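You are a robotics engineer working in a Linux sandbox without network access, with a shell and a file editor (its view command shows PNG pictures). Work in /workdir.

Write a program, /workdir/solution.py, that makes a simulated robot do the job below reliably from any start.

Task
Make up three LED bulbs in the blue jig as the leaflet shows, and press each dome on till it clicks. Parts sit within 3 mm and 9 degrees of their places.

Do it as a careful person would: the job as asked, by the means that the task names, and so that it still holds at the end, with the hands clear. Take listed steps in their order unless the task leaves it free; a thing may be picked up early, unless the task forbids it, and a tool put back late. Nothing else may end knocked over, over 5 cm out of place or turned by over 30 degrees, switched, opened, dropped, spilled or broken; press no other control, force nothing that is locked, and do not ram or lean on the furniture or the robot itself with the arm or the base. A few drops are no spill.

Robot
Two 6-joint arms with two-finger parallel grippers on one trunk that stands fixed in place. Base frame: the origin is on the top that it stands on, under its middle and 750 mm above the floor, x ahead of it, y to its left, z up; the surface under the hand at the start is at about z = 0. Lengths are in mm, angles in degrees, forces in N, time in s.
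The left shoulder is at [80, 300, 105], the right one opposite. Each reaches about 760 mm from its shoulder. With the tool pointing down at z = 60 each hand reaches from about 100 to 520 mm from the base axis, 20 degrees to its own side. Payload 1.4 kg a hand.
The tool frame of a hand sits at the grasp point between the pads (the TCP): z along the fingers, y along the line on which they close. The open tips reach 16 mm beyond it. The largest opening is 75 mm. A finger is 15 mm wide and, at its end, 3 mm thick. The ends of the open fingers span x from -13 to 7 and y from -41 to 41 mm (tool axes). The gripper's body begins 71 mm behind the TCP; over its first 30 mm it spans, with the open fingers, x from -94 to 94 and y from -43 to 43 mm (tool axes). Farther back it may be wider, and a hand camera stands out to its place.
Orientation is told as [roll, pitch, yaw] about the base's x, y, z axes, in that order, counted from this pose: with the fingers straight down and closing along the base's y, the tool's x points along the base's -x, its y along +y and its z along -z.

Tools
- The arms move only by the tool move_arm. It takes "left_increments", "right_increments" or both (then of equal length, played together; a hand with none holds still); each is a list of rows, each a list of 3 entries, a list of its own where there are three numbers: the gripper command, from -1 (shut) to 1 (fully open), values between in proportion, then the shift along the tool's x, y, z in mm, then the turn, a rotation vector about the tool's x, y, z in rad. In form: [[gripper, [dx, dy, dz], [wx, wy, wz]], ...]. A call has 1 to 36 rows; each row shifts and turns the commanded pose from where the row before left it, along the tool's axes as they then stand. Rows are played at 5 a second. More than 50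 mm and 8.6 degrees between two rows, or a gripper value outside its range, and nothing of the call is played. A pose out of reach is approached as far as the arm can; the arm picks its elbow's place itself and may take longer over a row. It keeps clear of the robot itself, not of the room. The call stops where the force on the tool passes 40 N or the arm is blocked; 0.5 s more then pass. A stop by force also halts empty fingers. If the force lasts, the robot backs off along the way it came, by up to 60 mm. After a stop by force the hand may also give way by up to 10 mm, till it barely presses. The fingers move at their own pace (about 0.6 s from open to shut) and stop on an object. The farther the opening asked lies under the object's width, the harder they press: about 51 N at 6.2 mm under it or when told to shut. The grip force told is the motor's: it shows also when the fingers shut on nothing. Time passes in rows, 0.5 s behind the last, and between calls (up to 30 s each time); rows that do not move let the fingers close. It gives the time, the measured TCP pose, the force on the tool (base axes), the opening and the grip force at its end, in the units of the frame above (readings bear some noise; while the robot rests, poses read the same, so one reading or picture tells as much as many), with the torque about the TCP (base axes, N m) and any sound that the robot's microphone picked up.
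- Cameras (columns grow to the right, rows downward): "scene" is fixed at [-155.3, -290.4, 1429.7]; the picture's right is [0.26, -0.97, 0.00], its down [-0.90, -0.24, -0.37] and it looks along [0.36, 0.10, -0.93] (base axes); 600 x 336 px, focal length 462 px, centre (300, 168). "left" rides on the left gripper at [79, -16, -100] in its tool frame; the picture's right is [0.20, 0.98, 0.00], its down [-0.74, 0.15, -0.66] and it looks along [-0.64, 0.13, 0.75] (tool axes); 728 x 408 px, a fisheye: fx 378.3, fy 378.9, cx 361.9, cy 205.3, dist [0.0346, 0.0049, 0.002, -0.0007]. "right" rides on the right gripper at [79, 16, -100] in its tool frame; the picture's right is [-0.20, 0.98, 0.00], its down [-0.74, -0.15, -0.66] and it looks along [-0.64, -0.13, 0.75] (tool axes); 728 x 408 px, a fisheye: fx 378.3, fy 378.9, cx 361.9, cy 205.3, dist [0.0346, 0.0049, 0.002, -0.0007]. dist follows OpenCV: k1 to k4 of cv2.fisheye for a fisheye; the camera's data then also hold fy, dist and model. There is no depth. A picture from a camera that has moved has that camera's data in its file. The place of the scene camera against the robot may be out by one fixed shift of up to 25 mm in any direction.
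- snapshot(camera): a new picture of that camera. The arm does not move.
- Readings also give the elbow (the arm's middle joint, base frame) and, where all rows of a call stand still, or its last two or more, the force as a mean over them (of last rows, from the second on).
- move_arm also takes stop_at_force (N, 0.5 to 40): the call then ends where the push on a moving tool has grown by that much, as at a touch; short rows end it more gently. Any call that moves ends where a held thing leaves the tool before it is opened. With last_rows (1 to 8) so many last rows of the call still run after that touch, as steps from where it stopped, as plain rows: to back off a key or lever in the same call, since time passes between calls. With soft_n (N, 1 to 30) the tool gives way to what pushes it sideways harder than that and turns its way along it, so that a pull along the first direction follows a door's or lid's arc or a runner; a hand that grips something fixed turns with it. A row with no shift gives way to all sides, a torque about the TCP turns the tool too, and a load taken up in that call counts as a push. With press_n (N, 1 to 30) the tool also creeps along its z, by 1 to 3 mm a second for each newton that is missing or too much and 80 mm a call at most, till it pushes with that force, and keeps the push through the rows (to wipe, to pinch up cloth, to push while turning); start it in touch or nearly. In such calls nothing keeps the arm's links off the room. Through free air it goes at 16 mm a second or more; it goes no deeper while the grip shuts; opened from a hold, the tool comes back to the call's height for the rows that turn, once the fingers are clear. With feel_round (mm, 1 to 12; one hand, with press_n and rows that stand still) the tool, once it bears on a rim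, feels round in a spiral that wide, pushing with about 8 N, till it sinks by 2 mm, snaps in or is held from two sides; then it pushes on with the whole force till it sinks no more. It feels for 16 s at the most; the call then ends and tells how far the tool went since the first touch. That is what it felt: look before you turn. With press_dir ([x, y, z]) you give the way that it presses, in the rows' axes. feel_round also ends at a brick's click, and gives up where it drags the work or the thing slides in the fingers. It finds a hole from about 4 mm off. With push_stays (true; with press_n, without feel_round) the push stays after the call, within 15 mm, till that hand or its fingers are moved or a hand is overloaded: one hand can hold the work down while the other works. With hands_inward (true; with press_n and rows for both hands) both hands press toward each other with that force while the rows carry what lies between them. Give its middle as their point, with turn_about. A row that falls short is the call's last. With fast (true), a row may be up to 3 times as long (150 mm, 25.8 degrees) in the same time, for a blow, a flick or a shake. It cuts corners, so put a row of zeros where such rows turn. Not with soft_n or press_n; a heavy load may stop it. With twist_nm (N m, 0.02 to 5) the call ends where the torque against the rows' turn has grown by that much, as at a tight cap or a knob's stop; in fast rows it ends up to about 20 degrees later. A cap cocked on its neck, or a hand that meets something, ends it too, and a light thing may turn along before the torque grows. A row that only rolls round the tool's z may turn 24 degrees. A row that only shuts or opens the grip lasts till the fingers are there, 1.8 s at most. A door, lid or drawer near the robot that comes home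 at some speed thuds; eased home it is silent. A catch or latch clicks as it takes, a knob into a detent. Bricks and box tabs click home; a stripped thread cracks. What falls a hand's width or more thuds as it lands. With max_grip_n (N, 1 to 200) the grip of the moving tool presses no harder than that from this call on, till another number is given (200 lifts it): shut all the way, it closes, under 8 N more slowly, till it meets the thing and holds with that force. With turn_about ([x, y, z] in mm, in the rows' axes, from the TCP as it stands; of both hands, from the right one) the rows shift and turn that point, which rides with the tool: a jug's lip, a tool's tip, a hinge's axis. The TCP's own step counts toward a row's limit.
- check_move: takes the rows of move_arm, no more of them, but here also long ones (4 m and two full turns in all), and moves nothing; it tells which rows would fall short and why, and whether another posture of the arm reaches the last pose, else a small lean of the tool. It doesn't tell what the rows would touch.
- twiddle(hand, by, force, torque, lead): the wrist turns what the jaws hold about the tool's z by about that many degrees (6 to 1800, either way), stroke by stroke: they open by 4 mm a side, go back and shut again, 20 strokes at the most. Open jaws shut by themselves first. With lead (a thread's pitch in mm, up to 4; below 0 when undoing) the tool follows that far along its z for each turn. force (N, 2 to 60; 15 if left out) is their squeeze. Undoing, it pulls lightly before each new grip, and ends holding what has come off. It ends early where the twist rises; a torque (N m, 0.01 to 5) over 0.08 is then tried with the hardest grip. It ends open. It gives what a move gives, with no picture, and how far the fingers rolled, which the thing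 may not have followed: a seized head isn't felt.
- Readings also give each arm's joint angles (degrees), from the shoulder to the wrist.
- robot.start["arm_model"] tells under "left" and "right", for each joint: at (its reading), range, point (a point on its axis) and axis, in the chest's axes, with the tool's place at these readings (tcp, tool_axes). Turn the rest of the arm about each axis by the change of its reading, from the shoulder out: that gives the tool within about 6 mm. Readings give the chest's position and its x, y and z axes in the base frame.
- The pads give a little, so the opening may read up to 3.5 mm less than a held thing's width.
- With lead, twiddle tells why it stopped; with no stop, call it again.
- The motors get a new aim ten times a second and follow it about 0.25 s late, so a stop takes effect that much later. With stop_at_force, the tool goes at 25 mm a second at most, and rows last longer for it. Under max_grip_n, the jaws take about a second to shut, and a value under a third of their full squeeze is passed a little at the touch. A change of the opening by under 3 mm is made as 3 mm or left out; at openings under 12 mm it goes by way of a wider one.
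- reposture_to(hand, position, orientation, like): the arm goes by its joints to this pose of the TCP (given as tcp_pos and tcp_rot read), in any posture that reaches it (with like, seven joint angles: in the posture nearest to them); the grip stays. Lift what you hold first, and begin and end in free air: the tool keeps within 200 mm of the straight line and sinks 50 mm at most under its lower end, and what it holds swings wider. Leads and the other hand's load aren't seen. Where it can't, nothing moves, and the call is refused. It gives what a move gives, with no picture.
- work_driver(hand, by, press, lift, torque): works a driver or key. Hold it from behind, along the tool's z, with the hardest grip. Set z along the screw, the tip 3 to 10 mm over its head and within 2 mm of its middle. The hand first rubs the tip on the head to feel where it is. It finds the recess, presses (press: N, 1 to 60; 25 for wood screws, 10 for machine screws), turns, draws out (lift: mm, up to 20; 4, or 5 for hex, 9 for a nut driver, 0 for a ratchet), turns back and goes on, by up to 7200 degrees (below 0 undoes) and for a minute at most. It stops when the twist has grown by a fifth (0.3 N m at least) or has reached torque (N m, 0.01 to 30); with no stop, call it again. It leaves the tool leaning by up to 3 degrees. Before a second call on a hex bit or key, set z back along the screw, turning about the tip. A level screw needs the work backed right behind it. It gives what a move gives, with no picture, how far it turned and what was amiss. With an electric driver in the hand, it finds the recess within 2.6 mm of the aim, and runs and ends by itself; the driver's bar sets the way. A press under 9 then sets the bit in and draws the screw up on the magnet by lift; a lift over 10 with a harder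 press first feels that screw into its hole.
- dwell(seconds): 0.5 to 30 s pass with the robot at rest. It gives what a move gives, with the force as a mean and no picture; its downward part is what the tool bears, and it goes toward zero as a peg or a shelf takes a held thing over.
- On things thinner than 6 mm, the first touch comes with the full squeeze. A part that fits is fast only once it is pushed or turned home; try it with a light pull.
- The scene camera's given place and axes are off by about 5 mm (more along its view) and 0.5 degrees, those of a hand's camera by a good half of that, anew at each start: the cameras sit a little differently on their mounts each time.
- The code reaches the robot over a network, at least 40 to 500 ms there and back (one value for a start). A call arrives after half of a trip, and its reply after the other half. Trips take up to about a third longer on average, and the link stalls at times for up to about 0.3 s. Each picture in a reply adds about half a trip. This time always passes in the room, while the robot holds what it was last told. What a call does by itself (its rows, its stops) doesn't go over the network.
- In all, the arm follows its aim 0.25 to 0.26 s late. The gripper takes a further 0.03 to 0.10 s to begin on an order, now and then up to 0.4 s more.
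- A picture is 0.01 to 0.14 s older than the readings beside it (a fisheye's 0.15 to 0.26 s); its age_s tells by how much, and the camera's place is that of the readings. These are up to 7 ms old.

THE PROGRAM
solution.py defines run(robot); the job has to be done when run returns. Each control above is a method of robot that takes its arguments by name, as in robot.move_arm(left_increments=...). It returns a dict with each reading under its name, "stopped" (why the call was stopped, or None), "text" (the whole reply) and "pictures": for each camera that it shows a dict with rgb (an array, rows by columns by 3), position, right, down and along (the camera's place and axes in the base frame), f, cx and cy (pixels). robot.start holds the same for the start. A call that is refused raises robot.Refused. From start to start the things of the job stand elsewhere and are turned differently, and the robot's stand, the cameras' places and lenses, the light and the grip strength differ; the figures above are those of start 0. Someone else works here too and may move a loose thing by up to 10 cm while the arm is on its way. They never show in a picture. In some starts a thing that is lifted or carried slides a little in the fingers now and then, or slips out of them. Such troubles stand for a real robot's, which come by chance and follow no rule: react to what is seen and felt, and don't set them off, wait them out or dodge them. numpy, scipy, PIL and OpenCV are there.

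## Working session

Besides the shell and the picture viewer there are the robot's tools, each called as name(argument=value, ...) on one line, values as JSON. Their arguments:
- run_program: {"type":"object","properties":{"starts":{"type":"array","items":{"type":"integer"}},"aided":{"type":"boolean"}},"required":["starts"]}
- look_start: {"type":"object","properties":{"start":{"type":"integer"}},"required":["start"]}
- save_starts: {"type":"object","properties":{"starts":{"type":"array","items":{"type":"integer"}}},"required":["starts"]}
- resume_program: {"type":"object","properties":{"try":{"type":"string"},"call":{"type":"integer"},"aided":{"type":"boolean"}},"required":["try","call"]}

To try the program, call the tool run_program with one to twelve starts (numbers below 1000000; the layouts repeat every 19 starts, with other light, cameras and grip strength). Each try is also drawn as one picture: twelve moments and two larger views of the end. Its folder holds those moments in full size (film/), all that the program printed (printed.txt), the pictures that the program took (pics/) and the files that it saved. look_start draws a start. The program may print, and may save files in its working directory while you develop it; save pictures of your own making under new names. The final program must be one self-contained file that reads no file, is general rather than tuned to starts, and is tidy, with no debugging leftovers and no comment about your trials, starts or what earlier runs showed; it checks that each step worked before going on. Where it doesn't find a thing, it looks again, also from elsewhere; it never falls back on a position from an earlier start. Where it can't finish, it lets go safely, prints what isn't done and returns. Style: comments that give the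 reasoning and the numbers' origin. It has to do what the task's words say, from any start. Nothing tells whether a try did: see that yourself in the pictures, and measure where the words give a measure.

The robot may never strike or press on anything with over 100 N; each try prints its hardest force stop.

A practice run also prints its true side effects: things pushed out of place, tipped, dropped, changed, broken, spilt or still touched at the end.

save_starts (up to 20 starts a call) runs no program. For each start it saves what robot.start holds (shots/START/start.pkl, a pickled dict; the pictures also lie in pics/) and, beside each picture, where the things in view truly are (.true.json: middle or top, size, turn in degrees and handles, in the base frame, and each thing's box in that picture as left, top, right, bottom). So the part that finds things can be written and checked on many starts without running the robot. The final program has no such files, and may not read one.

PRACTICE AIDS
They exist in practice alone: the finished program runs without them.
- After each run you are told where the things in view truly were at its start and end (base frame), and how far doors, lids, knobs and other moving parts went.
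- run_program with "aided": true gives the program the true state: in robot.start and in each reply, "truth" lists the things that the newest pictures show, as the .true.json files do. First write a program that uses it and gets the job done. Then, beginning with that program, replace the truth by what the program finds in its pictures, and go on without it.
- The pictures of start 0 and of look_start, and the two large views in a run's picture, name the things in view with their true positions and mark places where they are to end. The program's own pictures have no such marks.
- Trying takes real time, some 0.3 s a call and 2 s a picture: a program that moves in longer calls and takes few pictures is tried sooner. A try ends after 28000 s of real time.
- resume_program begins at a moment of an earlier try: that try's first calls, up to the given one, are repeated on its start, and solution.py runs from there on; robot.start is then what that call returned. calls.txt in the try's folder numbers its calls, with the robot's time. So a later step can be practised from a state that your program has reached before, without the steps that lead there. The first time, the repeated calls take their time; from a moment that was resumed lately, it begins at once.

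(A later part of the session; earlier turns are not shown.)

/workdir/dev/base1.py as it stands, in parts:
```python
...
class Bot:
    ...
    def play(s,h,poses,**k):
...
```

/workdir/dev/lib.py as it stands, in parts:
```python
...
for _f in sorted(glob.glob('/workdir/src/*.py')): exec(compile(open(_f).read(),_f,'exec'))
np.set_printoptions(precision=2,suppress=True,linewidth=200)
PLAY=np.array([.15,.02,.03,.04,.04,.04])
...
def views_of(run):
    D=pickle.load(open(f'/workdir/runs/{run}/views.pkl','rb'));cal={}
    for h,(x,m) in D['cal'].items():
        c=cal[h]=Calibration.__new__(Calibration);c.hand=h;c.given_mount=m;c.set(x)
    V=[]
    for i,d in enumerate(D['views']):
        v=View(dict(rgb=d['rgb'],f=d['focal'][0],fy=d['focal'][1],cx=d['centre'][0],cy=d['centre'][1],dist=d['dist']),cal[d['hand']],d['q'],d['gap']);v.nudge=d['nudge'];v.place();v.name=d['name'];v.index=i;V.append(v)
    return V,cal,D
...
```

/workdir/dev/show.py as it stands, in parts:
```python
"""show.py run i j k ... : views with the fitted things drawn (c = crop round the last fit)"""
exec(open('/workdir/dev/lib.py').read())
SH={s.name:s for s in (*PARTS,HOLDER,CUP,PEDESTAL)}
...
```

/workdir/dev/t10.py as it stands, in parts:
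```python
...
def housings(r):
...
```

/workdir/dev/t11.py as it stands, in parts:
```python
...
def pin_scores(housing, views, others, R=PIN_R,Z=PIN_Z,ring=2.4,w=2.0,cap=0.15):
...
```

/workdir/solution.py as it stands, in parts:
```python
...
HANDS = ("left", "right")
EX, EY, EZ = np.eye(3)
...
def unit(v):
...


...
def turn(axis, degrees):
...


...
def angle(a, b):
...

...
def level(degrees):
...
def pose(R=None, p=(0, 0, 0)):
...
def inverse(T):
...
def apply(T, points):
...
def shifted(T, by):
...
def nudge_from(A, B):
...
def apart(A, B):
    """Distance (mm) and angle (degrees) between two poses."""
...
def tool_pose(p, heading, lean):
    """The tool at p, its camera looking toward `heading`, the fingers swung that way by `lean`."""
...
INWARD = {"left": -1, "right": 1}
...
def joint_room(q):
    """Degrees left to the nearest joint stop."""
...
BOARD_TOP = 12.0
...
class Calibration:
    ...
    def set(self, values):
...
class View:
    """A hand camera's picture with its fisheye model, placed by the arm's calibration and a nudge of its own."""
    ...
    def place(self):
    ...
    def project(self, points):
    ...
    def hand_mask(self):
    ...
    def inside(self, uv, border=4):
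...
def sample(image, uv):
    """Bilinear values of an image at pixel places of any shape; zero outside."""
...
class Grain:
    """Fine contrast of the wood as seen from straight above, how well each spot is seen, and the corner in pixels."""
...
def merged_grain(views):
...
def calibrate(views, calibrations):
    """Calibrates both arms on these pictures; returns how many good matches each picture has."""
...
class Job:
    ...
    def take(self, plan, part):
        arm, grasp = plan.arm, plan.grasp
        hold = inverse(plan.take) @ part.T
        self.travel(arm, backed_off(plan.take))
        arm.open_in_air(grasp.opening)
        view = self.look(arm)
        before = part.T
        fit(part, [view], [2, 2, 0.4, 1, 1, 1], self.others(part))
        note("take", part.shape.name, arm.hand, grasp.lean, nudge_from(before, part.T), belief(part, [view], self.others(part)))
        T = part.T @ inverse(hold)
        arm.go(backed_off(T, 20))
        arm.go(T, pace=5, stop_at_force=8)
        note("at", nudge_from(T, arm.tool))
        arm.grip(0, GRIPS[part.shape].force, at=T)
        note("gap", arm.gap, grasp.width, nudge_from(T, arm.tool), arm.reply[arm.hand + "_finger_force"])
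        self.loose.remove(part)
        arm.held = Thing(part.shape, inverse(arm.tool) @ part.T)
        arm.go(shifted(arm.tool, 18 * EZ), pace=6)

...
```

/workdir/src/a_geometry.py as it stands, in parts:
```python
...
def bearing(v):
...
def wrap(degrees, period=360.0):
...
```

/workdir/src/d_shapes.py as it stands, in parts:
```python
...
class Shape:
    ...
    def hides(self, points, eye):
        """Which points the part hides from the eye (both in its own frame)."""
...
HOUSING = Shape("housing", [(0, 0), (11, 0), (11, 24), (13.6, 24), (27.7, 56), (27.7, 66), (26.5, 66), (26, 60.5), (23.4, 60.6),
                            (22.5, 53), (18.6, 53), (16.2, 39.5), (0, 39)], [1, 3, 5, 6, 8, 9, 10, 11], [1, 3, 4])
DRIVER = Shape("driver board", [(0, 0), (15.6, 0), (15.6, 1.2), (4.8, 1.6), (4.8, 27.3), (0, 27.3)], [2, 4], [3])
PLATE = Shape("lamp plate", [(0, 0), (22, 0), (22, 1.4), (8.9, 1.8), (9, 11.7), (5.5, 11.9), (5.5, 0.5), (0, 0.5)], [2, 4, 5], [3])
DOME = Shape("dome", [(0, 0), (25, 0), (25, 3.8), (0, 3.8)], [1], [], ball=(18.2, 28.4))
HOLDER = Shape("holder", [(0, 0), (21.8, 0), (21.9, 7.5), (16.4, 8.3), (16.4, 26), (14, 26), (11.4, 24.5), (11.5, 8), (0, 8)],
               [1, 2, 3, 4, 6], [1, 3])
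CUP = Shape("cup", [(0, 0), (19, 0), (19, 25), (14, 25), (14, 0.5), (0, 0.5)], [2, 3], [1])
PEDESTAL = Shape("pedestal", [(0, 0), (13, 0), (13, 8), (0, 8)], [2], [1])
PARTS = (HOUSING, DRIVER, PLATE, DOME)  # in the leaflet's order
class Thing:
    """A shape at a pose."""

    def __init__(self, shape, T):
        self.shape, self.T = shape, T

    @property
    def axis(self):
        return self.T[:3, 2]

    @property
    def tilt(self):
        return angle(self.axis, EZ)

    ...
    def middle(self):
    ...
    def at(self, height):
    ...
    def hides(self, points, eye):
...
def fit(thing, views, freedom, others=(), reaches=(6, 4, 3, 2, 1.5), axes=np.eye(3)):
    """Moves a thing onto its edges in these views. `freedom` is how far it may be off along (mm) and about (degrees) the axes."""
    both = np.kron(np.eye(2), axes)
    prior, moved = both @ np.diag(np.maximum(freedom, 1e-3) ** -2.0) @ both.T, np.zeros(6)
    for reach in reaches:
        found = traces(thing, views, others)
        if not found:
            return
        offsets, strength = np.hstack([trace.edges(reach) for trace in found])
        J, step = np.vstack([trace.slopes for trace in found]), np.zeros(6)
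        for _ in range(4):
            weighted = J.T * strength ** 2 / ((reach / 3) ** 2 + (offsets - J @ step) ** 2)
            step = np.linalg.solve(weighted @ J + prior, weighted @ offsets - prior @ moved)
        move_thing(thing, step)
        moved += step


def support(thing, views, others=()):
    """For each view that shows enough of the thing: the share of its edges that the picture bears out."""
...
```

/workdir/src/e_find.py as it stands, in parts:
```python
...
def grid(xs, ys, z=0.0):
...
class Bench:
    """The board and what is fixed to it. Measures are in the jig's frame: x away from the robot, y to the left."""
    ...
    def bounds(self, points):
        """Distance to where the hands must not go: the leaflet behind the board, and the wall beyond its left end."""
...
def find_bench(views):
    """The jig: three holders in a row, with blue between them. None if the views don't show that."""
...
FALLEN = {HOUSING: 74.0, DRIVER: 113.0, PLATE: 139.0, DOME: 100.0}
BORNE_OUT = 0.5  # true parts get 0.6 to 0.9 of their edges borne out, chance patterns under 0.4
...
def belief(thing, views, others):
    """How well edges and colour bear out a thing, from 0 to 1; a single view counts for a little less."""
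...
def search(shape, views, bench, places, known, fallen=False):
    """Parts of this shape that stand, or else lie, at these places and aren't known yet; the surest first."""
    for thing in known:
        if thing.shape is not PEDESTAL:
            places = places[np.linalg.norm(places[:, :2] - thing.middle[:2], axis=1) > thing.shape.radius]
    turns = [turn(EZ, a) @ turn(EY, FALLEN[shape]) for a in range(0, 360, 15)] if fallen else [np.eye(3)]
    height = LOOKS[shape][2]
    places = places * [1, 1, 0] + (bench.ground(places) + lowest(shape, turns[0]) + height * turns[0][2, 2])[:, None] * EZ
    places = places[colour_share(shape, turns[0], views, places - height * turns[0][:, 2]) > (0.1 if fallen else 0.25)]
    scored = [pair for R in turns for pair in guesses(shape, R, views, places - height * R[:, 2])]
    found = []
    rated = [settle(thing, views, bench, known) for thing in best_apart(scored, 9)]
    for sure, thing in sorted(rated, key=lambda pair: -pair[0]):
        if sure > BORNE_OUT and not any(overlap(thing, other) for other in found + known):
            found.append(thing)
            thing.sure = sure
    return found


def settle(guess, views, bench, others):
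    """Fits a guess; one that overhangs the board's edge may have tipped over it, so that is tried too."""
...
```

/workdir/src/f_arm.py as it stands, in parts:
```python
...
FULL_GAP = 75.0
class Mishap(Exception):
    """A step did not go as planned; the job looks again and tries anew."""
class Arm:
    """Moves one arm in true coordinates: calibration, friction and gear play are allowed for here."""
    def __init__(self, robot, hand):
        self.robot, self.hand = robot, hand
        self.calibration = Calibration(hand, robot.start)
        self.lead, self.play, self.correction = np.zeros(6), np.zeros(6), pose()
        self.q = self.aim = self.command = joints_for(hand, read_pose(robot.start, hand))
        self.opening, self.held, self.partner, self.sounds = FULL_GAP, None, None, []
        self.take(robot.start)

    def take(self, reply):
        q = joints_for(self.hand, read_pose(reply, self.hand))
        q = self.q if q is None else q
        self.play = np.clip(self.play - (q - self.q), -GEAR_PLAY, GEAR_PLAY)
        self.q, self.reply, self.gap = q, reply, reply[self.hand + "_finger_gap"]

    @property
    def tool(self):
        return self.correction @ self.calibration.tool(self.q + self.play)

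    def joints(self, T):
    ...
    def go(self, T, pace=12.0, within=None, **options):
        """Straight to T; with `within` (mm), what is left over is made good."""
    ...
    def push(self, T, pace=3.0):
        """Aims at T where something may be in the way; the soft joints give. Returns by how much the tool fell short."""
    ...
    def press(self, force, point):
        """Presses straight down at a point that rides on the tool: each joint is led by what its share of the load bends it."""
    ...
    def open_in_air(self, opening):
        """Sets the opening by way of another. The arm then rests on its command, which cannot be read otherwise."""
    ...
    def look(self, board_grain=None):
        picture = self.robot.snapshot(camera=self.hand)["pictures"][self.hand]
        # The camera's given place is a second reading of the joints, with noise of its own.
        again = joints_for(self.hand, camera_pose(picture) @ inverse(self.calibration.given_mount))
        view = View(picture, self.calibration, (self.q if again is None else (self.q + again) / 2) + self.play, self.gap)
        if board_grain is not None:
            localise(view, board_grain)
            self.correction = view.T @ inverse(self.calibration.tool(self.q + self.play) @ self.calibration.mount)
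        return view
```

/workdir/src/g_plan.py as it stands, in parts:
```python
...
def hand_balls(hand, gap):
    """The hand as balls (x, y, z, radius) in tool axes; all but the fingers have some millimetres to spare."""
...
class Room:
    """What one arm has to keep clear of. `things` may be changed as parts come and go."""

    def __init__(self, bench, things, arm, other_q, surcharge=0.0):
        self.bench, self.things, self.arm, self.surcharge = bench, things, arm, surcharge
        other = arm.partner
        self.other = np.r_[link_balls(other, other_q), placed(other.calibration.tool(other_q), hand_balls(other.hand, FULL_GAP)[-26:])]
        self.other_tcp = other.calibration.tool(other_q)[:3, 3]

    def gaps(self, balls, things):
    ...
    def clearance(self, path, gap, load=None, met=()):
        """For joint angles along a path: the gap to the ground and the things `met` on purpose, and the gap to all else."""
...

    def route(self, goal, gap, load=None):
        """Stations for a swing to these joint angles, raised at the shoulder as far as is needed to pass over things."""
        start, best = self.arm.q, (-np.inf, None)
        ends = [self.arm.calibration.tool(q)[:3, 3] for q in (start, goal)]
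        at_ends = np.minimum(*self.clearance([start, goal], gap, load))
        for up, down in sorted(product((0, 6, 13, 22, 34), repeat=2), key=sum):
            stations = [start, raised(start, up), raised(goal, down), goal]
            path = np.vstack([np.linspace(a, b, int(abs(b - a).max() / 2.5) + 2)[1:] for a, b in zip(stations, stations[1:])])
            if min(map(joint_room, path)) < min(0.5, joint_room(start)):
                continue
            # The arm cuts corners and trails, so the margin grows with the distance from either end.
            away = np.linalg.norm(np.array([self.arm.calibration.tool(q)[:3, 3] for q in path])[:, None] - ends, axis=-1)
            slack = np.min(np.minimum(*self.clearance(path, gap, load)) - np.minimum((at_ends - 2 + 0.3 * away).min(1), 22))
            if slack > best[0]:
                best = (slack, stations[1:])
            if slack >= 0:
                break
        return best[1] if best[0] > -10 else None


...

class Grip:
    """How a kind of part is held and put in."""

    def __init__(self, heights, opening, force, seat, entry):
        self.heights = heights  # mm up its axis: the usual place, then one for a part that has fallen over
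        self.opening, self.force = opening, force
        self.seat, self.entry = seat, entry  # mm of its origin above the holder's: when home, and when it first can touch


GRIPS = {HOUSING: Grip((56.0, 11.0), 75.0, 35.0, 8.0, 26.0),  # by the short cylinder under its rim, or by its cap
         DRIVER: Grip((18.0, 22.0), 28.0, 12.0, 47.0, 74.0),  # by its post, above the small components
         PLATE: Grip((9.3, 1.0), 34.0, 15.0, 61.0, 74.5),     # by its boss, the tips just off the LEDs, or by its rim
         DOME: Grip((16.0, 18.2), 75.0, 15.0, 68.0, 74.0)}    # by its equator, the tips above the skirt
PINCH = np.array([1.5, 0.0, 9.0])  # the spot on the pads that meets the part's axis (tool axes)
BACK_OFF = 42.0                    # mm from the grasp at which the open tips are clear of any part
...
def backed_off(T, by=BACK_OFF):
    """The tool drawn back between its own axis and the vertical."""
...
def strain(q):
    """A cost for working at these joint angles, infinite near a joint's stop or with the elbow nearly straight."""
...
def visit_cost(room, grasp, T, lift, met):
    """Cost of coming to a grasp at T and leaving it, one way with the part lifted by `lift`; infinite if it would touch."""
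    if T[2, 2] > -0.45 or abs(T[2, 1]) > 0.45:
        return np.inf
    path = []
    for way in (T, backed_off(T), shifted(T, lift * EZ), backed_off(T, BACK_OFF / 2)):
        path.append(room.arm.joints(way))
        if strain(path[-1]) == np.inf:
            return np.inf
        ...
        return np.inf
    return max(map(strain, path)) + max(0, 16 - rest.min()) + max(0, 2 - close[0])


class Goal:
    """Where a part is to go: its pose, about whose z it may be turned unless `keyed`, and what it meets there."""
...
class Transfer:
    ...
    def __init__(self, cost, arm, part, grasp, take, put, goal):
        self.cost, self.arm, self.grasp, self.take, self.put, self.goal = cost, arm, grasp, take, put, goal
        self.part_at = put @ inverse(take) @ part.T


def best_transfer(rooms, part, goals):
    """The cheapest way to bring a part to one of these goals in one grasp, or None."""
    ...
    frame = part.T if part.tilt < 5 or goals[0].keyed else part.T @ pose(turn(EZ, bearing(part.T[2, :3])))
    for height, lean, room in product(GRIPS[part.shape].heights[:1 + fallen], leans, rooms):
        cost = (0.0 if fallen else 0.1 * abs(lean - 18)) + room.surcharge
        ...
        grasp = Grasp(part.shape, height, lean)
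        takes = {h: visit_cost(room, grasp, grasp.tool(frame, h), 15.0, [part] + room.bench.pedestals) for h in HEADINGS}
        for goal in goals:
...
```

```bash
cd /workdir; python3 - <<'EOF'
exec(open('/workdir/dev/t11.py').read().rsplit("if __name__",1)[0])
C=[(r,*x) for r in '1 2 5 6 8 13 16 17'.split() for x in housings(r)]
def ev(show=False,**k):
    E=[];M=[];O=[]
    for r,V,h,yaw,K in C:
        if h.tilt>20: continue
        s,w=pin_scores(h,V,[o for o in K if o is not h and np.linalg.norm(o.middle-h.middle)<200],**k);s=ndimage.gaussian_filter1d(s,1.2,mode='wrap')
        a=np.arange(0,180,3)+bearing(h.T[:3,0]);e=wrap(a[s.argmax()]-yaw,180);near=abs(wrap(a-yaw,180))<20
        E.append(e);M.append((s[near].max()-s[~near].max())/s.max());O.append((s[near].max(),s[~near].max()))
    E=np.array(E);print(k,'ok',np.sum(abs(E)<10),'/',len(E),'med %.1f'%np.median(abs(E)),'margin %.2f'%np.mean(M))
    if show: print(np.c_[E,O].T)
for k in [dict(R=11.7,Z=6.5),dict(R=11.7,Z=6.5,ring=3,w=3),dict(R=11.4,Z=6.5),dict(R=11.4,Z=7),dict(R=11.7,Z=6.5,cap=0.08),dict(R=11.7,Z=6.5,cap=0.05,w=3)]: ev(True,**k)
EOF
```

```text
{'R': 11.7, 'Z': 6.5} ok 20 / 21 med 1.7 margin 0.61
[[-2.56 -1.61  2.2  -2.75 -0.79  2.77 -0.24  4.91 -1.01 43.01  0.56 -1.51 -1.42  1.89 -0.05 -0.01  1.82  1.91 -1.27  1.66  2.81]
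 [ 0.48  0.29  0.74  0.12  0.05  0.51  0.11  0.52  0.46  0.03  0.87  0.42  0.77  0.79  0.8   0.57  0.35  0.05  0.58  0.18  0.26]
 [ 0.32  0.08  0.22  0.04  0.04  0.1   0.08  0.23  0.08  0.04  0.11  0.12  0.12  0.21  0.21  0.16  0.03  0.02  0.16  0.12  0.06]]
{'R': 11.7, 'Z': 6.5, 'ring': 3, 'w': 3} ok 19 / 21 med 1.9 margin 0.54
[[ -5.56  -1.61   2.2   -2.75   2.21   2.77 -60.24   7.91  -1.01  40.01   0.56  -1.51  -1.42   1.89  -3.05  -0.01   1.82   1.91  -1.27   1.66   2.81]
 [  0.49   0.33   0.76   0.12   0.06   0.51   0.09   0.52   0.53   0.04   0.79   0.49   0.8    0.81   0.82   0.56   0.35   0.07   0.51   0.19   0.24]
 [  0.4    0.1    0.22   0.06   0.05   0.1    0.1    0.2    0.13   0.06   0.18   0.19   0.21   0.18   0.29   0.17   0.06   0.03   0.2    0.12   0.07]]
{'R': 11.4, 'Z': 6.5} ok 19 / 21 med 1.9 margin 0.59
[[ -2.56  -1.61   2.2   -2.75 -33.79   2.77   2.76  -1.09  -1.01  43.01   0.56  -4.51  -1.42   1.89  -0.05  -0.01   1.82   1.91  -1.27   1.66   2.81]
 [  0.48   0.3    0.7    0.12   0.01   0.5    0.11   0.52   0.45   0.02   0.79   0.39   0.81   0.76   0.74   0.59   0.3    0.06   0.56   0.18   0.25]
 [  0.31   0.06   0.2    0.03   0.02   0.1    0.06   0.17   0.08   0.06   0.11   0.13   0.12   0.15   0.22   0.12   0.03   0.02   0.11   0.12   0.04]]
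{'R': 11.4, 'Z': 7} ok 19 / 21 med 1.9 margin 0.55
[[ -2.56  -1.61   2.2   -2.75 -30.79   2.77   2.76  -1.09  -1.01  40.01   0.56  -7.51  -1.42   1.89  -0.05  -0.01  -1.18   4.91  -1.27   1.66   2.81]
 [  0.47   0.29   0.67   0.12   0.     0.51   0.11   0.5    0.46   0.02   0.81   0.34   0.85   0.7    0.65   0.58   0.33   0.05   0.57   0.15   0.25]
 [  0.34   0.08   0.18   0.03   0.01   0.11   0.05   0.21   0.06   0.07   0.12   0.12   0.11   0.18   0.21   0.12   0.01   0.02   0.1    0.13   0.04]]
{'R': 11.7, 'Z': 6.5, 'cap': 0.08} ok 18 / 21 med 2.2 margin 0.49
[[ -5.56  -1.61   2.2   -2.75  -0.79   2.77 -60.24  -4.09  -1.01  43.01   3.56 -10.51  -1.42  -1.11  -3.05  -0.01   1.82   1.91  -1.27   1.66   2.81]
 [  0.3    0.17   0.39   0.06   0.04   0.26   0.05   0.33   0.29   0.03   0.41   0.28   0.39   0.44   0.47   0.28   0.19   0.05   0.25   0.09   0.13]
 [  0.24   0.04   0.15   0.04   0.04   0.09   0.06   0.22   0.07   0.04   0.11   0.1    0.11   0.18   0.14   0.15   0.03   0.02   0.11   0.06   0.05]]
{'R': 11.7, 'Z': 6.5, 'cap': 0.05, 'w': 3} ok 16 / 21 med 3.6 margin 0.32
[[-26.56  -1.61   5.2   48.25 -33.79   2.77 -60.24  -7.09  -1.01  16.01   3.56  -1.51  -4.42  -1.11  -3.05  -0.01   4.82   1.91  -1.27   1.66   5.81]
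 [  0.11   0.07   0.17   0.03   0.02   0.09   0.01   0.11   0.12   0.02   0.12   0.12   0.12   0.18   0.18   0.09   0.07   0.01   0.07   0.03   0.06]
 [  0.11   0.02   0.09   0.03   0.02   0.05   0.02   0.1    0.04   0.02   0.06   0.04   0.07   0.07   0.08   0.07   0.03   0.01   0.03   0.02   0.05]]
```

```bash
cd /workdir; cat >> src/e_find.py <<'EOF'


def pin_bearing(housing, views, others):
    """Degrees from the housing's own x to its two bayonet pins, and by how much that beats any other direction."""
    angles = np.arange(0, 360, 3)
    pins = apply(housing.T, [11.7 * level(a) + 6.5 * EZ for a in angles])  # 2 mm studs on the cap
    ring = np.array([level(a)[:2] for a in range(0, 360, 30)])
    total = np.zeros(len(angles))
    for view in views:
        uv, distance = view.project(pins), np.linalg.norm(housing.at(0) - view.eye)
        seen = view.inside(uv, 8) & (sample(view.hand_mask(), uv) == 0) & (distance < 450)
        for thing in [housing] + others:
            if seen.any():
                seen[seen] = ~thing.hides(pins[seen], view.eye)
        if seen.sum() > 10:
            # A pin mirrors the ceiling and the cap mirrors the wood, so it differs in blueness as well as in brightness.
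            tones = np.log(cv2.GaussianBlur(view.rgb.astype(np.float32), (0, 0), 0.8) + 20) @ np.float32([[0.33, 2], [0.34, 0], [0.33, -2]])
            unlike = sample(tones, uv)[:, None] - sample(tones, uv[:, None] + (1.2 + 2.4 * view.focal[0] / distance) * ring)
            # A spot differs from its surroundings on all sides; an edge does not.
            spot = np.minimum(np.linalg.norm(unlike[:, :6] + unlike[:, 6:], axis=-1).min(1) / 2, 1.5 * np.linalg.norm(unlike, axis=-1).min(1))
            total += seen * (np.minimum(spot, 0.25) - np.median(spot[seen]))
    score = ndimage.gaussian_filter1d(total.reshape(2, -1).sum(0), 1.2, mode="wrap")
    best = angles[score.argmax()]
    return best, score.max() - score[abs(wrap(angles[:len(score)] - best, 180)) > 20].max()
EOF
python3 - <<'EOF'
import re
p='/workdir/src/f_arm.py';s=open(p).read()
s=s.replace('''        self.q, self.reply, self.gap = q, reply, reply[self.hand + "_finger_gap"]
''','''        self.q, self.reply, self.gap = q, reply, reply[self.hand + "_finger_gap"]
        self.listen(reply)

    def listen(self, reply):
        self.clicked |= any(word in str(reply.get("heard", "")) for word in ("snap", "click"))
''')
s=s.replace("self.opening, self.held, self.partner, self.sounds = FULL_GAP, None, None, []","self.opening, self.held, self.partner, self.clicked = FULL_GAP, None, None, False")
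s=s.replace('''        picture = self.robot.snapshot(camera=self.hand)["pictures"][self.hand]
''','''        reply = self.robot.snapshot(camera=self.hand)
        picture = reply["pictures"][self.hand]
        self.listen(reply)
''')
open(p,'w').write(s)

p='/workdir/src/g_plan.py';s=open(p).read()
s=s.replace('''    def __init__(self, bench, things, arm, other_q, surcharge=0.0):
        self.bench, self.things, self.arm, self.surcharge = bench, things, arm, surcharge
''','''    def __init__(self, bench, things, arm, other_q, surcharge=0.0, shunned=()):
        self.bench, self.things, self.arm, self.surcharge, self.shunned = bench, things, arm, surcharge, shunned
''')
s=s.replace('''"""What one arm has to keep clear of. `things` may be changed as parts come and go."""''','''"""What one arm has to keep clear of. `shunned` are tool poses at which something went wrong before."""''')
s=s.replace('''    def route(self, goal, gap, load=None):
        """Stations for a swing to these joint angles, raised at the shoulder as far as is needed to pass over things."""
        start, best = self.arm.q, (-np.inf, None)
''','''    def route(self, goal, gap, load=None, cruise=0.0):
        """Stations for a swing to these joint angles, raised at the shoulder to pass over things and above the height `cruise`."""
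        start, best = self.arm.q, (-np.inf, None)
        tips = np.r_[hand_balls(self.arm.hand, gap)[:12, :3], np.zeros((0, 3)) if load is None else load]
''')
s=s.replace('''            away = np.linalg.norm(np.array([self.arm.calibration.tool(q)[:3, 3] for q in path])[:, None] - ends, axis=-1)
            slack = np.min(np.minimum(*self.clearance(path, gap, load)) - np.minimum((at_ends - 2 + 0.3 * away).min(1), 22))
''','''            tools = np.array([self.arm.calibration.tool(q) for q in path])
            away = np.linalg.norm(tools[:, None, :3, 3] - ends, axis=-1)
            slack = np.min(np.minimum(*self.clearance(path, gap, load)) - np.minimum((at_ends - 2 + 0.3 * away).min(1), 22))
            lowest_point = (tools[:, 2, :3] @ tips.T).min(1) + tools[:, 2, 3]
            slack = min(slack, max(np.min(lowest_point - np.minimum(0.7 * away.min(1), cruise)) / 5, -5))
''')
s=s.replace('''class Grip:
    """How a kind of part is held and put in."""

    def __init__(self, heights, opening, force, seat, entry):
        self.heights = heights  # mm up its axis: the usual place, then one for a part that has fallen over
        self.opening, self.force = opening, force
        self.seat, self.entry = seat, entry  # mm of its origin above the holder's: when home, and when it first can touch


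GRIPS = {HOUSING: Grip((56.0, 11.0), 75.0, 35.0, 8.0, 26.0),  # by the short cylinder under its rim, or by its cap
         DRIVER: Grip((18.0, 22.0), 28.0, 12.0, 47.0, 74.0),  # by its post, above the small components
         PLATE: Grip((9.3, 1.0), 34.0, 15.0, 61.0, 74.5),     # by its boss, the tips just off the LEDs, or by its rim
         DOME: Grip((16.0, 18.2), 75.0, 15.0, 68.0, 74.0)}    # by its equator, the tips above the skirt
''','''class Grip:
    """How a kind of part is held and put in."""

    def __init__(self, heights, force, seat, entry):
        self.heights, self.force = heights, force  # mm up its axis: the usual place, then one for a part that has fallen over
        self.seat = seat    # mm of its origin above the holder's when it is home
        self.entry = entry  # mm above that at which it first can touch


GRIPS = {HOUSING: Grip((56.0, 11.0), 35.0, 8.0, 18.0),  # by the short cylinder under its rim, or by its cap
         DRIVER: Grip((18.0, 22.0), 20.0, 47.0, 27.0),  # by its post, above the small components
         PLATE: Grip((9.3, 1.0), 25.0, 61.0, 13.5),     # by its boss, the tips just off the LEDs, or by its rim
         DOME: Grip((16.0, 18.2), 40.0, 68.0, 6.0)}     # by its equator, firmly enough to be pressed home in this hold
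''')
s=s.replace('''    return max(map(strain, path)) + max(0, 16 - rest.min()) + max(0, 2 - close[0])
''','''    failures = sum(distance < 25 and degrees < 20 for distance, degrees in (apart(T, other) for other in room.shunned))
    return max(map(strain, path)) + max(0, 16 - rest.min()) + max(0, 2 - close[0]) + 8 * failures
''')
s=s.replace('''        self.cost, self.arm, self.grasp, self.take, self.put, self.goal = cost, arm, grasp, take, put, goal
''','''        self.cost, self.arm, self.part, self.grasp, self.take, self.put, self.goal = cost, arm, part, grasp, take, put, goal
''')
s=s.replace('''    for height, lean, room in product(''','''    touched = [part] + [thing for thing in rooms[0].things if thing.distance(apply(part.T, part.shape.skin)).min() < 2.5]
    for height, lean, room in product(''')
s=s.replace("15.0, [part] + room.bench.pedestals)","15.0, touched)")
open(p,'w').write(s)
EOF
cat > src/h_job.py <<'EOF'


# ------------------------------------------------------------------- the job

# First looks, as (x, y inward from the arm's own base, z, heading inward, lean): between them they cover the bench
# from both sides, turn every joint for the calibration, and stay well above the tallest part (78 mm).
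SURVEY = [(330, 0, 150, 0, 8), (210, -10, 140, -5, 0), (240, 0, 140, 80, 0), (330, 50, 130, 60, 12), (240, 110, 140, -75, 0),
          (190, 170, 140, 30, 3), (250, 260, 150, 50, 7), (340, 230, 160, 20, 15), (370, 190, 135, -40, 14),
          (300, 150, 125, 10, 25), (370, 40, 150, -65, 12)]
SURVEY_RIGHT_END = [(350, -180, 150, -20, 10), (230, -220, 140, -50, 3), (240, -130, 140, 60, 0)]  # on the left is a wall


class Scene:
    """What stands where, and how the arms get about and look at it."""

    def __init__(self, robot):
        self.arms = [Arm(robot, hand) for hand in HANDS]
        self.arms[0].partner, self.arms[1].partner = self.arms[::-1]
        self.loose, self.bulbs = [], [[], [], []]
        self.views = []  # the pictures taken since anything last moved
        self.shunned = []
        self.grain = self.bench = None

    def things(self, but=None):
        return [thing for thing in self.bench.fixtures + self.loose + sum(self.bulbs, []) if thing is not but]

    def missing(self, shape):
        return len(self.bulbs) - sum(thing.shape is shape for thing in self.things())

    # ---- moving about

    def parked(self, arm):
        return arm.calibration.joints(tool_pose([260, -310 * INWARD[arm.hand], 200], 0, 18))

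    def at_rest(self, arm):
        return abs(arm.q - self.parked(arm)).max() < 3

    def rooms(self, but=None):
        """Each arm's room while the other is parked; changing arms costs a little."""
        return [Room(self.bench, self.things(but), arm, self.parked(arm.partner), 2.0 * self.at_rest(arm), self.shunned) for arm in self.arms]

    def park(self, arm):
        if not self.at_rest(arm):
            self.swing(arm, self.parked(arm))

    def swing(self, arm, q):
        load = None if arm.held is None else apply(arm.held.T, arm.held.shape.skin)
        # Any loose part may have been moved, so the way leads above the tallest of them wherever it stood.
        cruise = BOARD_TOP + 10 + max([part.shape.height for part in self.loose], default=0)
        stations = Room(self.bench, self.things(), arm, arm.partner.q).route(q, arm.gap, load, cruise)
        if stations is None:
            raise Mishap("no free way")
        arm.swing(stations)

    def travel(self, arm, T):
        self.park(arm.partner)
        q = arm.calibration.joints(T)
        if joint_room(q) < 0:
            raise Mishap("out of reach")
        self.swing(arm, q)

    # ---- looking

    def look(self, arm):
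        self.views = self.views[-99:] + [arm.look(self.grain)]
        return self.views[-1]

    def watch(self, point, distance=100.0, earlier=()):
        """A picture of a point that lies `distance` beyond the fingers, from another side than the earlier views. None if out of sight."""
        sights = [unit(view.eye - point) for view in earlier if np.linalg.norm(view.eye - point) < distance + 160]
        choices = []
        for room, heading, lean, back in product(self.rooms(), range(0, 360, 30), (0, 15, 30, 45), (0, 40, 100)):
            T = tool_pose(point, heading, lean) @ pose(p=[10, 0, -distance - back])
            q, sight = room.arm.calibration.joints(T), unit(apply(T, room.arm.calibration.mount[:3, 3]) - point)
            if T[2, 3] > 105 and strain(q) < np.inf:
                sameness = sum(max(0, 50 - angle(sight, other)) for other in sights)
                choices.append((strain(q) + 2 * room.surcharge + 0.1 * abs(lean - 20) + 0.1 * back + 0.4 * sameness, room, q, T))
        for _, room, q, T in sorted(choices, key=lambda choice: choice[0]):
            if np.min(room.clearance([q], room.arm.gap)) > 15:
                self.travel(room.arm, T)
                return self.look(room.arm)
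        return None

    def survey(self):
        """Calibrates the arms and finds the jig and the parts."""
        for higher in (0, 15, 30):
            for arm in self.arms[::-1]:
                s = INWARD[arm.hand]
                for x, y, z, heading, lean in SURVEY_RIGHT_END * (s > 0) + SURVEY:
                    arm.swing([arm.calibration.joints(tool_pose([x, s * (y - 300), z + higher], s * heading, lean + higher / 3))])
                    self.look(arm)
                arm.swing([self.parked(arm)])
            good = calibrate(self.views, [arm.calibration for arm in self.arms])
            note("calibrated", good, *[arm.calibration.values for arm in self.arms])
            self.bench = find_bench(self.views)
            if self.bench:
                break
        else:
            raise Mishap("the jig was not found")
        self.grain = merged_grain(self.views)
        for fallen, shape in product((False, True), PARTS):
            if self.missing(shape):
                self.loose += search(shape, self.views, self.bench, self.bench.places(), self.things(), fallen)[:self.missing(shape)]
        note("found", [(part.shape.name[:2], part.middle.round().tolist(), round(part.tilt), round(part.sure, 2)) for part in self.loose])

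    def confirm(self, part):
        """Looks at a part from two more sides and measures it anew; tells whether it is really there."""
        views = []
        for _ in range(2):
            views += filter(None, [self.watch(part.middle, earlier=views)])
        sure, seen = settle(Thing(part.shape, part.T), views, self.bench, self.things(part))
        note("confirm", part.shape.name, sure, seen.middle, seen.tilt)
        if sure > BORNE_OUT:
            part.T, part.views = seen.T, part.views + views
        return sure > BORNE_OUT

    def seek(self, shape, near):
        """Finds one missing part, looking first round the place `near` and then all over the bench; tells whether it did."""
        places = self.bench.places()
        tour = apply(self.bench.T, grid(np.arange(-140, 200, 110), np.arange(-495, 500, 110)))
        tour = sorted(tour, key=lambda spot: np.linalg.norm(spot - near))
        for spot in [near] + [near + 75 * level(a) for a in range(0, 360, 90)] + tour:
            spot = spot * [1, 1, 0] + (BOARD_TOP + 10) * EZ
            if self.bench.bounds(spot) < 0 or not self.watch(spot, 150.0, self.views[-2:]):
                continue
            around = places[np.linalg.norm(places - spot, axis=1) < 130]
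            found = [part for fallen in (False, True) for part in search(shape, self.views, self.bench, around, self.things(), fallen)]
            note("seek", shape.name, spot, [(part.middle.round().tolist(), round(part.tilt), round(part.sure, 2)) for part in found])
            for part in sorted(found, key=lambda part: -part.sure)[:3]:
                self.loose.append(part)
                if self.confirm(part):
                    return True
                self.loose.remove(part)
        return False

    def find_pins(self, housing):
        """Turns the housing's frame so that its x runs through the pins."""
        for looks_left in range(5, -1, -1):
            degrees, lead = pin_bearing(housing, housing.views, self.things(housing))
            note("pins", wrap(bearing(housing.T[:3, 0]) + degrees, 180), lead)
            if lead > 0.2 or not looks_left:  # wrong directions lead by 0.1 at most
                break
            housing.views = housing.views + list(filter(None, [self.watch(housing.at(8), earlier=housing.views)]))
        housing.T = housing.T @ pose(turn(EZ, degrees))
EOF
cat > src/i_work.py <<'EOF'


HOVER = 15.0    # mm above the first possible touch at which a part arrives
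BLOCKED = 2.6   # mm by which the tool falls short when something is in the way; friction alone makes up to 1.5
HOME = 2.5      # mm within which a part counts as down on its seat
# Where to aim after a part has met a rim, ahead and sideways in mm; the narrowest fit has 0.7 mm of play.
PECKS = [(0, 0), (0, 0), (1, 0), (-1, 0), (0, 1), (0, -1), (2, 0), (-2, 0), (1.4, 1.4), (-1.4, -1.4), (1.4, -1.4), (-1.4, 1.4)]


class Carry:
    """One arm carries out one transfer."""

    def __init__(self, scene, plan):
        self.scene, self.plan, self.arm, self.shape = scene, plan, plan.arm, plan.part.shape
        self.grip = GRIPS[self.shape]

    def part(self):
        """The held part as it stands in the room."""
        return Thing(self.shape, self.arm.tool @ self.arm.held.T)

    def tool_for(self, T):
        return T @ inverse(self.arm.held.T)

    def holding(self):
        return self.arm.held is not None and abs(self.arm.gap - self.plan.grasp.width + 1) < 4

    def take(self):
        scene, arm, part = self.scene, self.arm, self.plan.part
        hold = inverse(self.plan.take) @ part.T
        scene.travel(arm, backed_off(self.plan.take))
        arm.open_in_air(self.plan.grasp.opening)
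        view, seen = scene.look(arm), Thing(self.shape, part.T)
        fit(seen, [view], [2, 2, 0.5, 1, 1, 1], scene.things(part))
        sure = belief(seen, [view], scene.things(part))
        note("take", self.shape.name, arm.hand, self.plan.grasp.lean, part.middle, part.tilt, nudge_from(part.T, seen.T), sure)
        if sure < 0.45:
            if not scene.confirm(part):
                scene.loose.remove(part)
                scene.views = scene.views[-3:]
                scene.last_seen = part.middle
            raise Mishap("the %s is not where it was" % self.shape.name)
        T = seen.T @ inverse(hold)
        arm.go(backed_off(T, 18))
        arm.go(T, pace=5)
        note("at", nudge_from(T, arm.tool))
        if apart(T, arm.tool)[0] > 4.5:
            raise Mishap("the fingers met something")
        arm.grip(0, self.grip.force, at=T)
        note("gap", arm.gap, self.plan.grasp.width, nudge_from(T, arm.tool), arm.reply[arm.hand + "_finger_force"])
        scene.loose.remove(part)
        scene.views = []
        # The fingers push the part to the middle between them.
        T = inverse(arm.tool) @ seen.T
        arm.held = Thing(self.shape, shifted(T, -apply(T, self.plan.grasp.height * EZ)[1] * EY))
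        if not self.holding():
            raise Mishap("the fingers missed the %s" % self.shape.name)
        arm.go(shifted(arm.tool, 18 * EZ), pace=6)

    def study(self, others=()):
        """Takes a picture and measures how the part sits in the fingers."""
        view = self.arm.look(self.scene.grain)
        if not self.holding():
            raise Mishap("the %s slipped out" % self.shape.name)
        part, before = self.part(), self.arm.held.T
        fit(part, [view], [1.5, 0.5, 1.5, 0.3, 0.3 if self.shape is DOME else 2, 0.3], others, axes=self.arm.tool[:3, :3])
        self.arm.held.T = inverse(self.arm.tool) @ part.T
        note("held", nudge_from(before, self.arm.held.T), belief(part, [view], others))
        return view

    def lower(self, T, start):
        """Lowers the part from `start` mm above the pose T till it rests on something; returns how far above T that is."""
        for height in np.linspace(start, -3.5, int(start / 3.3) + 3)[1:]:
            short = self.arm.push(self.tool_for(shifted(T, height * EZ)))
            note("  push", height, short)
            if -short[2] > BLOCKED:
                break
        return height - short[2]

    def let_go(self):
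        arm, part = self.arm, self.part()
        arm.grip(self.plan.grasp.opening)
        arm.held = None
        arm.go(backed_off(arm.tool, 18), pace=5)
        arm.go(backed_off(arm.tool, BACK_OFF - 18))
        return part

    def set_down(self, T):
        """Puts the part down on the bench at T and finds where it has come to rest."""
        scene, arm = self.scene, self.arm
        scene.travel(arm, self.tool_for(shifted(T, HOVER * EZ)))
        self.study()
        arm.go(self.tool_for(shifted(T, 4 * EZ)), pace=5)
        self.lower(T, 4)
        part = self.let_go()
        scene.last_seen = part.middle
        view = scene.look(arm)
        around = scene.bench.places()
        around = around[np.linalg.norm(around[:, :2] - part.middle[:2], axis=1) < 45]
        for part in search(self.shape, [view], scene.bench, around, scene.things(), fallen=part.tilt > 60)[:1]:
            scene.loose.append(part)
            if not scene.confirm(part):
                scene.loose.remove(part)

    def line_up(self, home, nest, inside, aside):
        """Brings the part just above its seat, measuring both in the same picture; returns the seat's pose."""
        arm = self.arm
        for k in range(4):
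            view = self.study(inside)
            before = nest.T
            fit(nest, [view], [1, 1, 0, 0, 0, 0], [self.part()], reaches=(4, 3, 2, 1.5))
            home = pose(home[:3, :3], [*nest.T[:2, 3], home[2, 3]])
            above = shifted(home, (self.grip.entry + 4) * EZ + aside)
            off = self.part().T[:3, 3] - above[:3, 3]
            note("  nest", nudge_from(before, nest.T)[:2], support(nest, [view], [self.part()]), "off", off, self.part().tilt)
            if np.hypot(*off[:2]) < 0.5 + 0.3 * k and abs(off[2]) < 3 and self.part().tilt < 3:
                break
            arm.go(self.tool_for(above), pace=5)
        return home

    def find_slots(self, home, height):
        """Twists a housing that stands on its pins to and fro till they drop into the holder's slots; returns the pose that fits."""
        for degrees in [*range(6, 31, 6), *range(18, -31, -6)]:
            turned_home = home @ pose(turn(EZ, degrees))
            short = self.arm.push(self.tool_for(shifted(turned_home, (height - 3.5) * EZ)))
            note("  twist", degrees, short)
            if -short[2] < 1.5:
                return turned_home
        raise Mishap("the housing's pins did not find the slots")

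    def press_home(self):
        """Presses the dome ever harder till it clicks; a push fit takes up to about 25 N."""
        arm = self.arm
        for _ in range(3):
            start = arm.tool
            for force in range(5, 36, 3):
                # Gear play lets the reading sink by up to 12 mm; more means that the dome slides through the fingers.
                if arm.clicked or start[2, 3] - arm.tool[2, 3] > 14:
                    break
                arm.press(force, arm.held.at(0))
                note("  press", force, nudge_from(start, arm.tool), arm.clicked)
            arm.press(0, arm.held.at(0))
            if arm.clicked:
                return True
            # Let go, it settles square on its seat.
            arm.grip(FULL_GAP, at=start)
            arm.grip(0, self.grip.force, at=start)
        return False

    def insert(self, holder, bulb):
        scene, arm, home, entry = self.scene, self.arm, self.plan.part_at, self.grip.entry
        nest = Thing(*((HOUSING, bulb[0].T) if bulb else (HOLDER, holder.T)))
        scene.travel(arm, self.tool_for(shifted(home, (entry + HOVER) * EZ)))
        ahead = level(bearing(-arm.tool[:3, 0]))
        arm.clicked = False
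        for x, y in PECKS:
            aside = x * ahead + y * np.cross(EZ, ahead)
            home = self.line_up(home, nest, [nest], aside)
            height = self.lower(shifted(home, aside), entry + 3)
            if self.shape is HOUSING and 7 < height < 14:  # the pins rest on the holder 11 mm above home
                home = self.find_slots(home, height)
                height = self.lower(home, height - 3)
            note("peck", x, y, height)
            if height < HOME:
                break
            arm.go(self.tool_for(shifted(home, (entry + 5) * EZ + aside)), pace=4)
        else:
            raise Mishap("the %s did not go in" % self.shape.name)
        if self.shape is DOME:
            note("clicked", self.press_home())
        self.let_go()
        view, part = scene.look(arm), Thing(self.shape, home)
        fit(part, [view], [1, 1, 1, 2, 2, 0], [holder] + bulb)
        note("seated", self.shape.name, nudge_from(home, part.T), belief(part, [view], [holder] + bulb))
        bulb.append(part if self.shape is HOUSING else Thing(self.shape, home))


class Job:
    def __init__(self, robot):
        self.scene, self.carry = Scene(robot), None

    def seats(self, shape):
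        """A goal for each holder that is ready for this kind of part. The holders' slots run along the jig."""
        scene, grip, goals = self.scene, GRIPS[shape], []
        for holder, bulb in zip(scene.bench.holders, scene.bulbs):
            if len(bulb) == PARTS.index(shape):
                T = pose(scene.bench.T[:3, :3] @ turn(EZ, 90), holder.at(grip.seat))
                goals.append(Goal(T, grip.entry + HOVER, [holder] + bulb, keyed=shape is HOUSING))
        return goals

    def free_spots(self, part):
        """Poses on the bare board with room for the hand, nearest the jig first."""
        bench = self.scene.bench
        spots = apply(bench.T, grid(np.arange(-75, 170, 40), np.arange(-400, 401, 50), BOARD_TOP))
        room = np.min([thing.distance(spots + 8 * EZ) for thing in self.scene.things(part)], 0)
        spots = spots[(room > 50) & (bench.distance(spots + 60 * EZ) > 45) & (np.linalg.norm(spots - part.middle, axis=1) > 50 * (part.tilt < 6))]
        return [pose(p=spot) for spot in sorted(spots, key=lambda spot: np.linalg.norm(spot - bench.T[:3, 3]))]

    def detour(self, part, seats):
        """A transfer to a place on the board from which the part can go on: upright if that is possible, else lying."""
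        shape, rooms, spots = part.shape, self.scene.rooms(), self.free_spots(part)
        tilts = (0,) if shape is HOUSING or part.tilt < 50 else (0, 20, -20, 40, -40)  # from there a flat part drops upright
        upright = []
        for T in spots:
            onward = best_transfer(self.scene.rooms(part), Thing(shape, T), [Goal(goal.T, goal.lift, goal.met) for goal in seats])
            if onward:
                upright.append(Goal(T, tilts=tilts, cost=onward.cost))
            if len(upright) == 12:
                break
        plan = best_transfer(rooms, part, upright) if upright else None
        lying = [Goal(T, tilts=(FALLEN[shape], -FALLEN[shape]), cost=0.01 * np.linalg.norm(T[:3, 3] - upright[0].T[:3, 3]))
                 for T in spots if upright and part.tilt > 50]
        while lying and not plan:
            plan = best_transfer(rooms, part, lying)
            if not plan:
                break
            lying.remove(plan.goal)
            if not best_transfer(self.scene.rooms(part), Thing(shape, plan.part_at), upright):
                plan = None
        return plan

    def next_transfer(self, shape):
        scene, seats = self.scene, self.seats(shape)
        # Far parts go first: only one arm reaches them, and they should get the holder on that side.
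        parts = sorted((part for part in scene.loose if part.shape is shape), key=lambda part: -abs(part.middle[1]))
        for part in parts:
            if part.tilt < 6:
                if shape is HOUSING:
                    scene.find_pins(part)
                plan = best_transfer(scene.rooms(), part, seats)
                if plan:
                    return plan
        for part in parts:
            plan = self.detour(part, seats)
            if plan:
                return plan
        for part in parts:
            if not scene.confirm(part):
                scene.loose.remove(part)
        raise Mishap("no way to take a %s" % shape.name)

    def advance(self, shape):
        """Brings one part of this kind a step nearer to its seat."""
        scene = self.scene
        for lost in PARTS[PARTS.index(shape):]:
            if scene.missing(lost) and not scene.seek(lost, scene.last_seen):
                note("not found", lost.name)
        plan = self.next_transfer(shape)
        note("PLAN", shape.name, plan.arm.hand, plan.cost, "lean", plan.grasp.lean, "h", plan.grasp.height, plan.part.middle, plan.part.tilt, "->", plan.part_at[:3, 3], angle(plan.part_at[:3, 2], EZ))
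        self.carry = Carry(scene, plan)
        self.carry.take()
        if plan.goal.met:
            holder = plan.goal.met[0]
            self.carry.insert(holder, scene.bulbs[scene.bench.holders.index(holder)])
        else:
            self.carry.set_down(plan.part_at)
        self.carry = None
        checkpoint(self)

    def recover(self):
        """After a mishap: puts back what is still held, and leaves the hand empty and clear."""
        carry, self.carry = self.carry, None
        if carry is None:
            return
        arm = carry.arm
        self.scene.shunned += [carry.plan.take, carry.plan.put]
        if carry.holding():
            arm.go(shifted(arm.tool, 25 * EZ), pace=5)
            carry.set_down(carry.plan.part.T)
        elif arm.held is not None:
            self.scene.last_seen = carry.part().middle
            carry.let_go()
        else:
            arm.go(backed_off(arm.tool, 30), pace=6)

    def work(self):
        if self.scene.bench is None:
            self.scene.survey()
            self.scene.last_seen = self.scene.bench.T[:3, 3]
            checkpoint(self)
        for shape in PARTS:
            for _ in range(12):
                if not self.seats(shape):
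                    break
                try:
                    self.advance(shape)
                except Mishap as mishap:
                    print("Trying again:", mishap)
                    self.recover()
        for arm in self.scene.arms:
            self.scene.park(arm)


def run(robot):
    Job(robot).work()
EOF
python3 - <<'EOF'
p='/workdir/src/e_find.py';s=open(p).read()
s=s.replace("            thing.sure = sure\n","            thing.sure, thing.views = sure, list(views)\n")
open(p,'w').write(s)
p='/workdir/src/d_shapes.py';s=open(p).read()
s=s.replace('''    """A shape at a pose."""

    def __init__(self, shape, T):
        self.shape, self.T = shape, T
''','''    """A shape at a pose; once it has been found, also how surely, and the views that show it there."""

    def __init__(self, shape, T):
        self.shape, self.T, self.sure, self.views = shape, T, 0.0, []
''')
open(p,'w').write(s)
EOF
cat > dev/hooks.py <<'EOF'


# ---- development hooks
import pickle,os,time,traceback
np.set_printoptions(precision=2,suppress=True,linewidth=200)
VIEWS=[];LOG=[];CALLS=[0];OUT=open('log.txt','w');TRUTH=[None];JOB=[None];RESUME=None
def note(*a): print('[%d v%d]'%(CALLS[0],len(VIEWS)-1),*[round(float(x),2) if isinstance(x,(float,np.floating)) else x for x in a],file=OUT,flush=True)
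_print=print
def print(*a,**k):
    _print(*a,**k)
    if 'file' not in k: note('PRINT',*a)
_look=Arm.look
def _l(self,*a,**k):
    v=_look(self,*a,**k);v.index=len(VIEWS);v.marks=[];v.truth=TRUTH[0];v.call=CALLS[0];VIEWS.append(v)
    for o in VIEWS[:-40]: o._steepness=o._edge_map=None
    return v
Arm.look=_l
_fit=fit
def fit(thing,views,*a,**k):
    _fit(thing,views,*a,**k)
    if len(views)==1 and hasattr(views[0],'marks'): views[0].marks.append((thing.shape.name,thing.T.copy()))
class Counted:
    def __init__(s,r):
        s._r=r;s.start=r.start;s.Refused=r.Refused
        if len(r.start.get('pictures',{}))<3: s.start=dict(r.start,pictures=pickle.load(open('/workdir/shots/0/start.pkl','rb'))['pictures'])
    def __getattr__(s,n):
        f=getattr(s._r,n)
        def g(**k):
            CALLS[0]+=1;r=f(**k);s.last=r;TRUTH[0]=r.get('truth')
            for key in r:
                if not key.startswith(('left_','right_','chest')) and 'joints allow' not in key and key not in('taken','time','stopped','text','pictures','truth'): note('KEY',key,r[key])
            if r.get('stopped'): note('STOPPED',r['stopped'])
            return r
        return g
def vdict(v): return dict(rgb=cv2.imencode('.png',v.rgb)[1],hand=v.hand,q=v.q,gap=v.gap,nudge=v.nudge,T=v.T,focal=v.focal,centre=v.centre,dist=v.dist,marks=v.marks,truth=v.truth,call=v.call)
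STATES={}
def dump():
    pickle.dump(dict(views=[vdict(v) for v in VIEWS],cal={v.hand:(v.calibration.values,v.calibration.given_mount) for v in VIEWS},states=STATES),open('views.pkl','wb'))
SHAPES={s.name:s for s in (*PARTS,HOLDER,CUP,PEDESTAL)}
def checkpoint(job):
    sc=job.scene
    th=lambda t:None if t is None else dict(t.__dict__,shape=t.shape.name,views=[v.index for v in t.views])
    if 'grain' not in STATES: STATES['grain']=(sc.grain.detail,sc.grain.weight,sc.grain.corner)
    STATES[CALLS[0]]=pickle.dumps(dict(n=len(VIEWS),holders=[th(t) for t in sc.bench.holders],loose=[th(t) for t in sc.loose],bulbs=[[th(t) for t in b] for b in sc.bulbs],views=[v.index for v in sc.views],
        rest={k:v for k,v in sc.__dict__.items() if k not in('arms','loose','bulbs','views','grain','bench')},
        arms=[dict({k:v for k,v in a.__dict__.items() if k not in('robot','partner','calibration','held','reply')},held=th(a.held)) for a in sc.arms]))
    note('CHECKPOINT',CALLS[0],'cpu %.0f'%time.process_time())
def load_state(job,run,call):
    D=pickle.load(open('/workdir/runs/%s/views.pkl'%run,'rb'));S=pickle.loads(D['states'][call]);sc=job.scene;cal={}
    for a in sc.arms:
        v,a.calibration.given_mount=D['cal'][a.hand];a.calibration.set(v);cal[a.hand]=a.calibration
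    for i,d in enumerate(D['views'][:S['n']]):
        v=View(dict(rgb=cv2.imdecode(d['rgb'],1),f=d['focal'][0],fy=d['focal'][1],cx=d['centre'][0],cy=d['centre'][1],dist=d['dist']),cal[d['hand']],d['q'],d['gap']);v.nudge=d['nudge'];v.place();v.index=i;v.marks=d['marks'];v.truth=d['truth'];v.call=d['call'];VIEWS.append(v)
    def th(d):
        if d is None: return None
        t=Thing(SHAPES[d['shape']],d['T']);t.__dict__.update({k:v for k,v in d.items() if k!='shape'});t.views=[VIEWS[i] for i in t.views];return t
    CALLS[0]=call;sc.grain=Grain(*D['states']['grain']);sc.bench=Bench([th(t) for t in S['holders']]);sc.loose=[th(t) for t in S['loose']];sc.bulbs=[[th(t) for t in b] for b in S['bulbs']]
    sc.views=[VIEWS[i] for i in S['views']];sc.__dict__.update(S['rest'])
    for a,d in zip(sc.arms,S['arms']): d['held']=th(d['held']);a.__dict__.update(d)
def rd(a): r=a.reply;return np.array(r[a.hand+'_contact_force'])
def run(robot):
    job=Job(Counted(robot))
    if RESUME: load_state(job,*RESUME)
    try: job.work()
    except Exception:
        note('CRASH',traceback.format_exc());raise
    finally: dump()
EOF
cat > dev/build.sh <<'EOF'
#!/bin/bash
# build.sh: final file; build.sh dev: with hooks; build.sh RUN CALL: with hooks, resuming at a checkpoint
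cd /workdir
if [ -z "$1" ]; then cat src/*.py | grep -v '^ *\(note\|checkpoint\)(' > solution.py
else cat src/*.py dev/hooks.py > solution.py
  if [ -n "$2" ]; then echo "RESUME=('$1',$2)" >> solution.py; fi
  if [ -n "$3" ]; then cat $3 >> solution.py; fi
fi
python3 -c "import ast;ast.parse(open('/workdir/solution.py').read())"; wc -l solution.py
EOF
python3 - <<'EOF'
p='/workdir/dev/lib.py';s=open(p).read()
s=s.replace("v=View(dict(rgb=d['rgb'],","v=View(dict(rgb=d['rgb'] if d['rgb'].ndim==3 else cv2.imdecode(d['rgb'],1),").replace("v.name=d['name'];v.index=i;","v.truth=d.get('truth');v.call=d.get('call');v.index=i;")
s=s.replace("np.set_printoptions","note=lambda *a:print(*a);checkpoint=lambda j:None\nnp.set_printoptions",1)
open(p,'w').write(s)
EOF
dev/build.sh dev
```

```text
1779 solution.py
```

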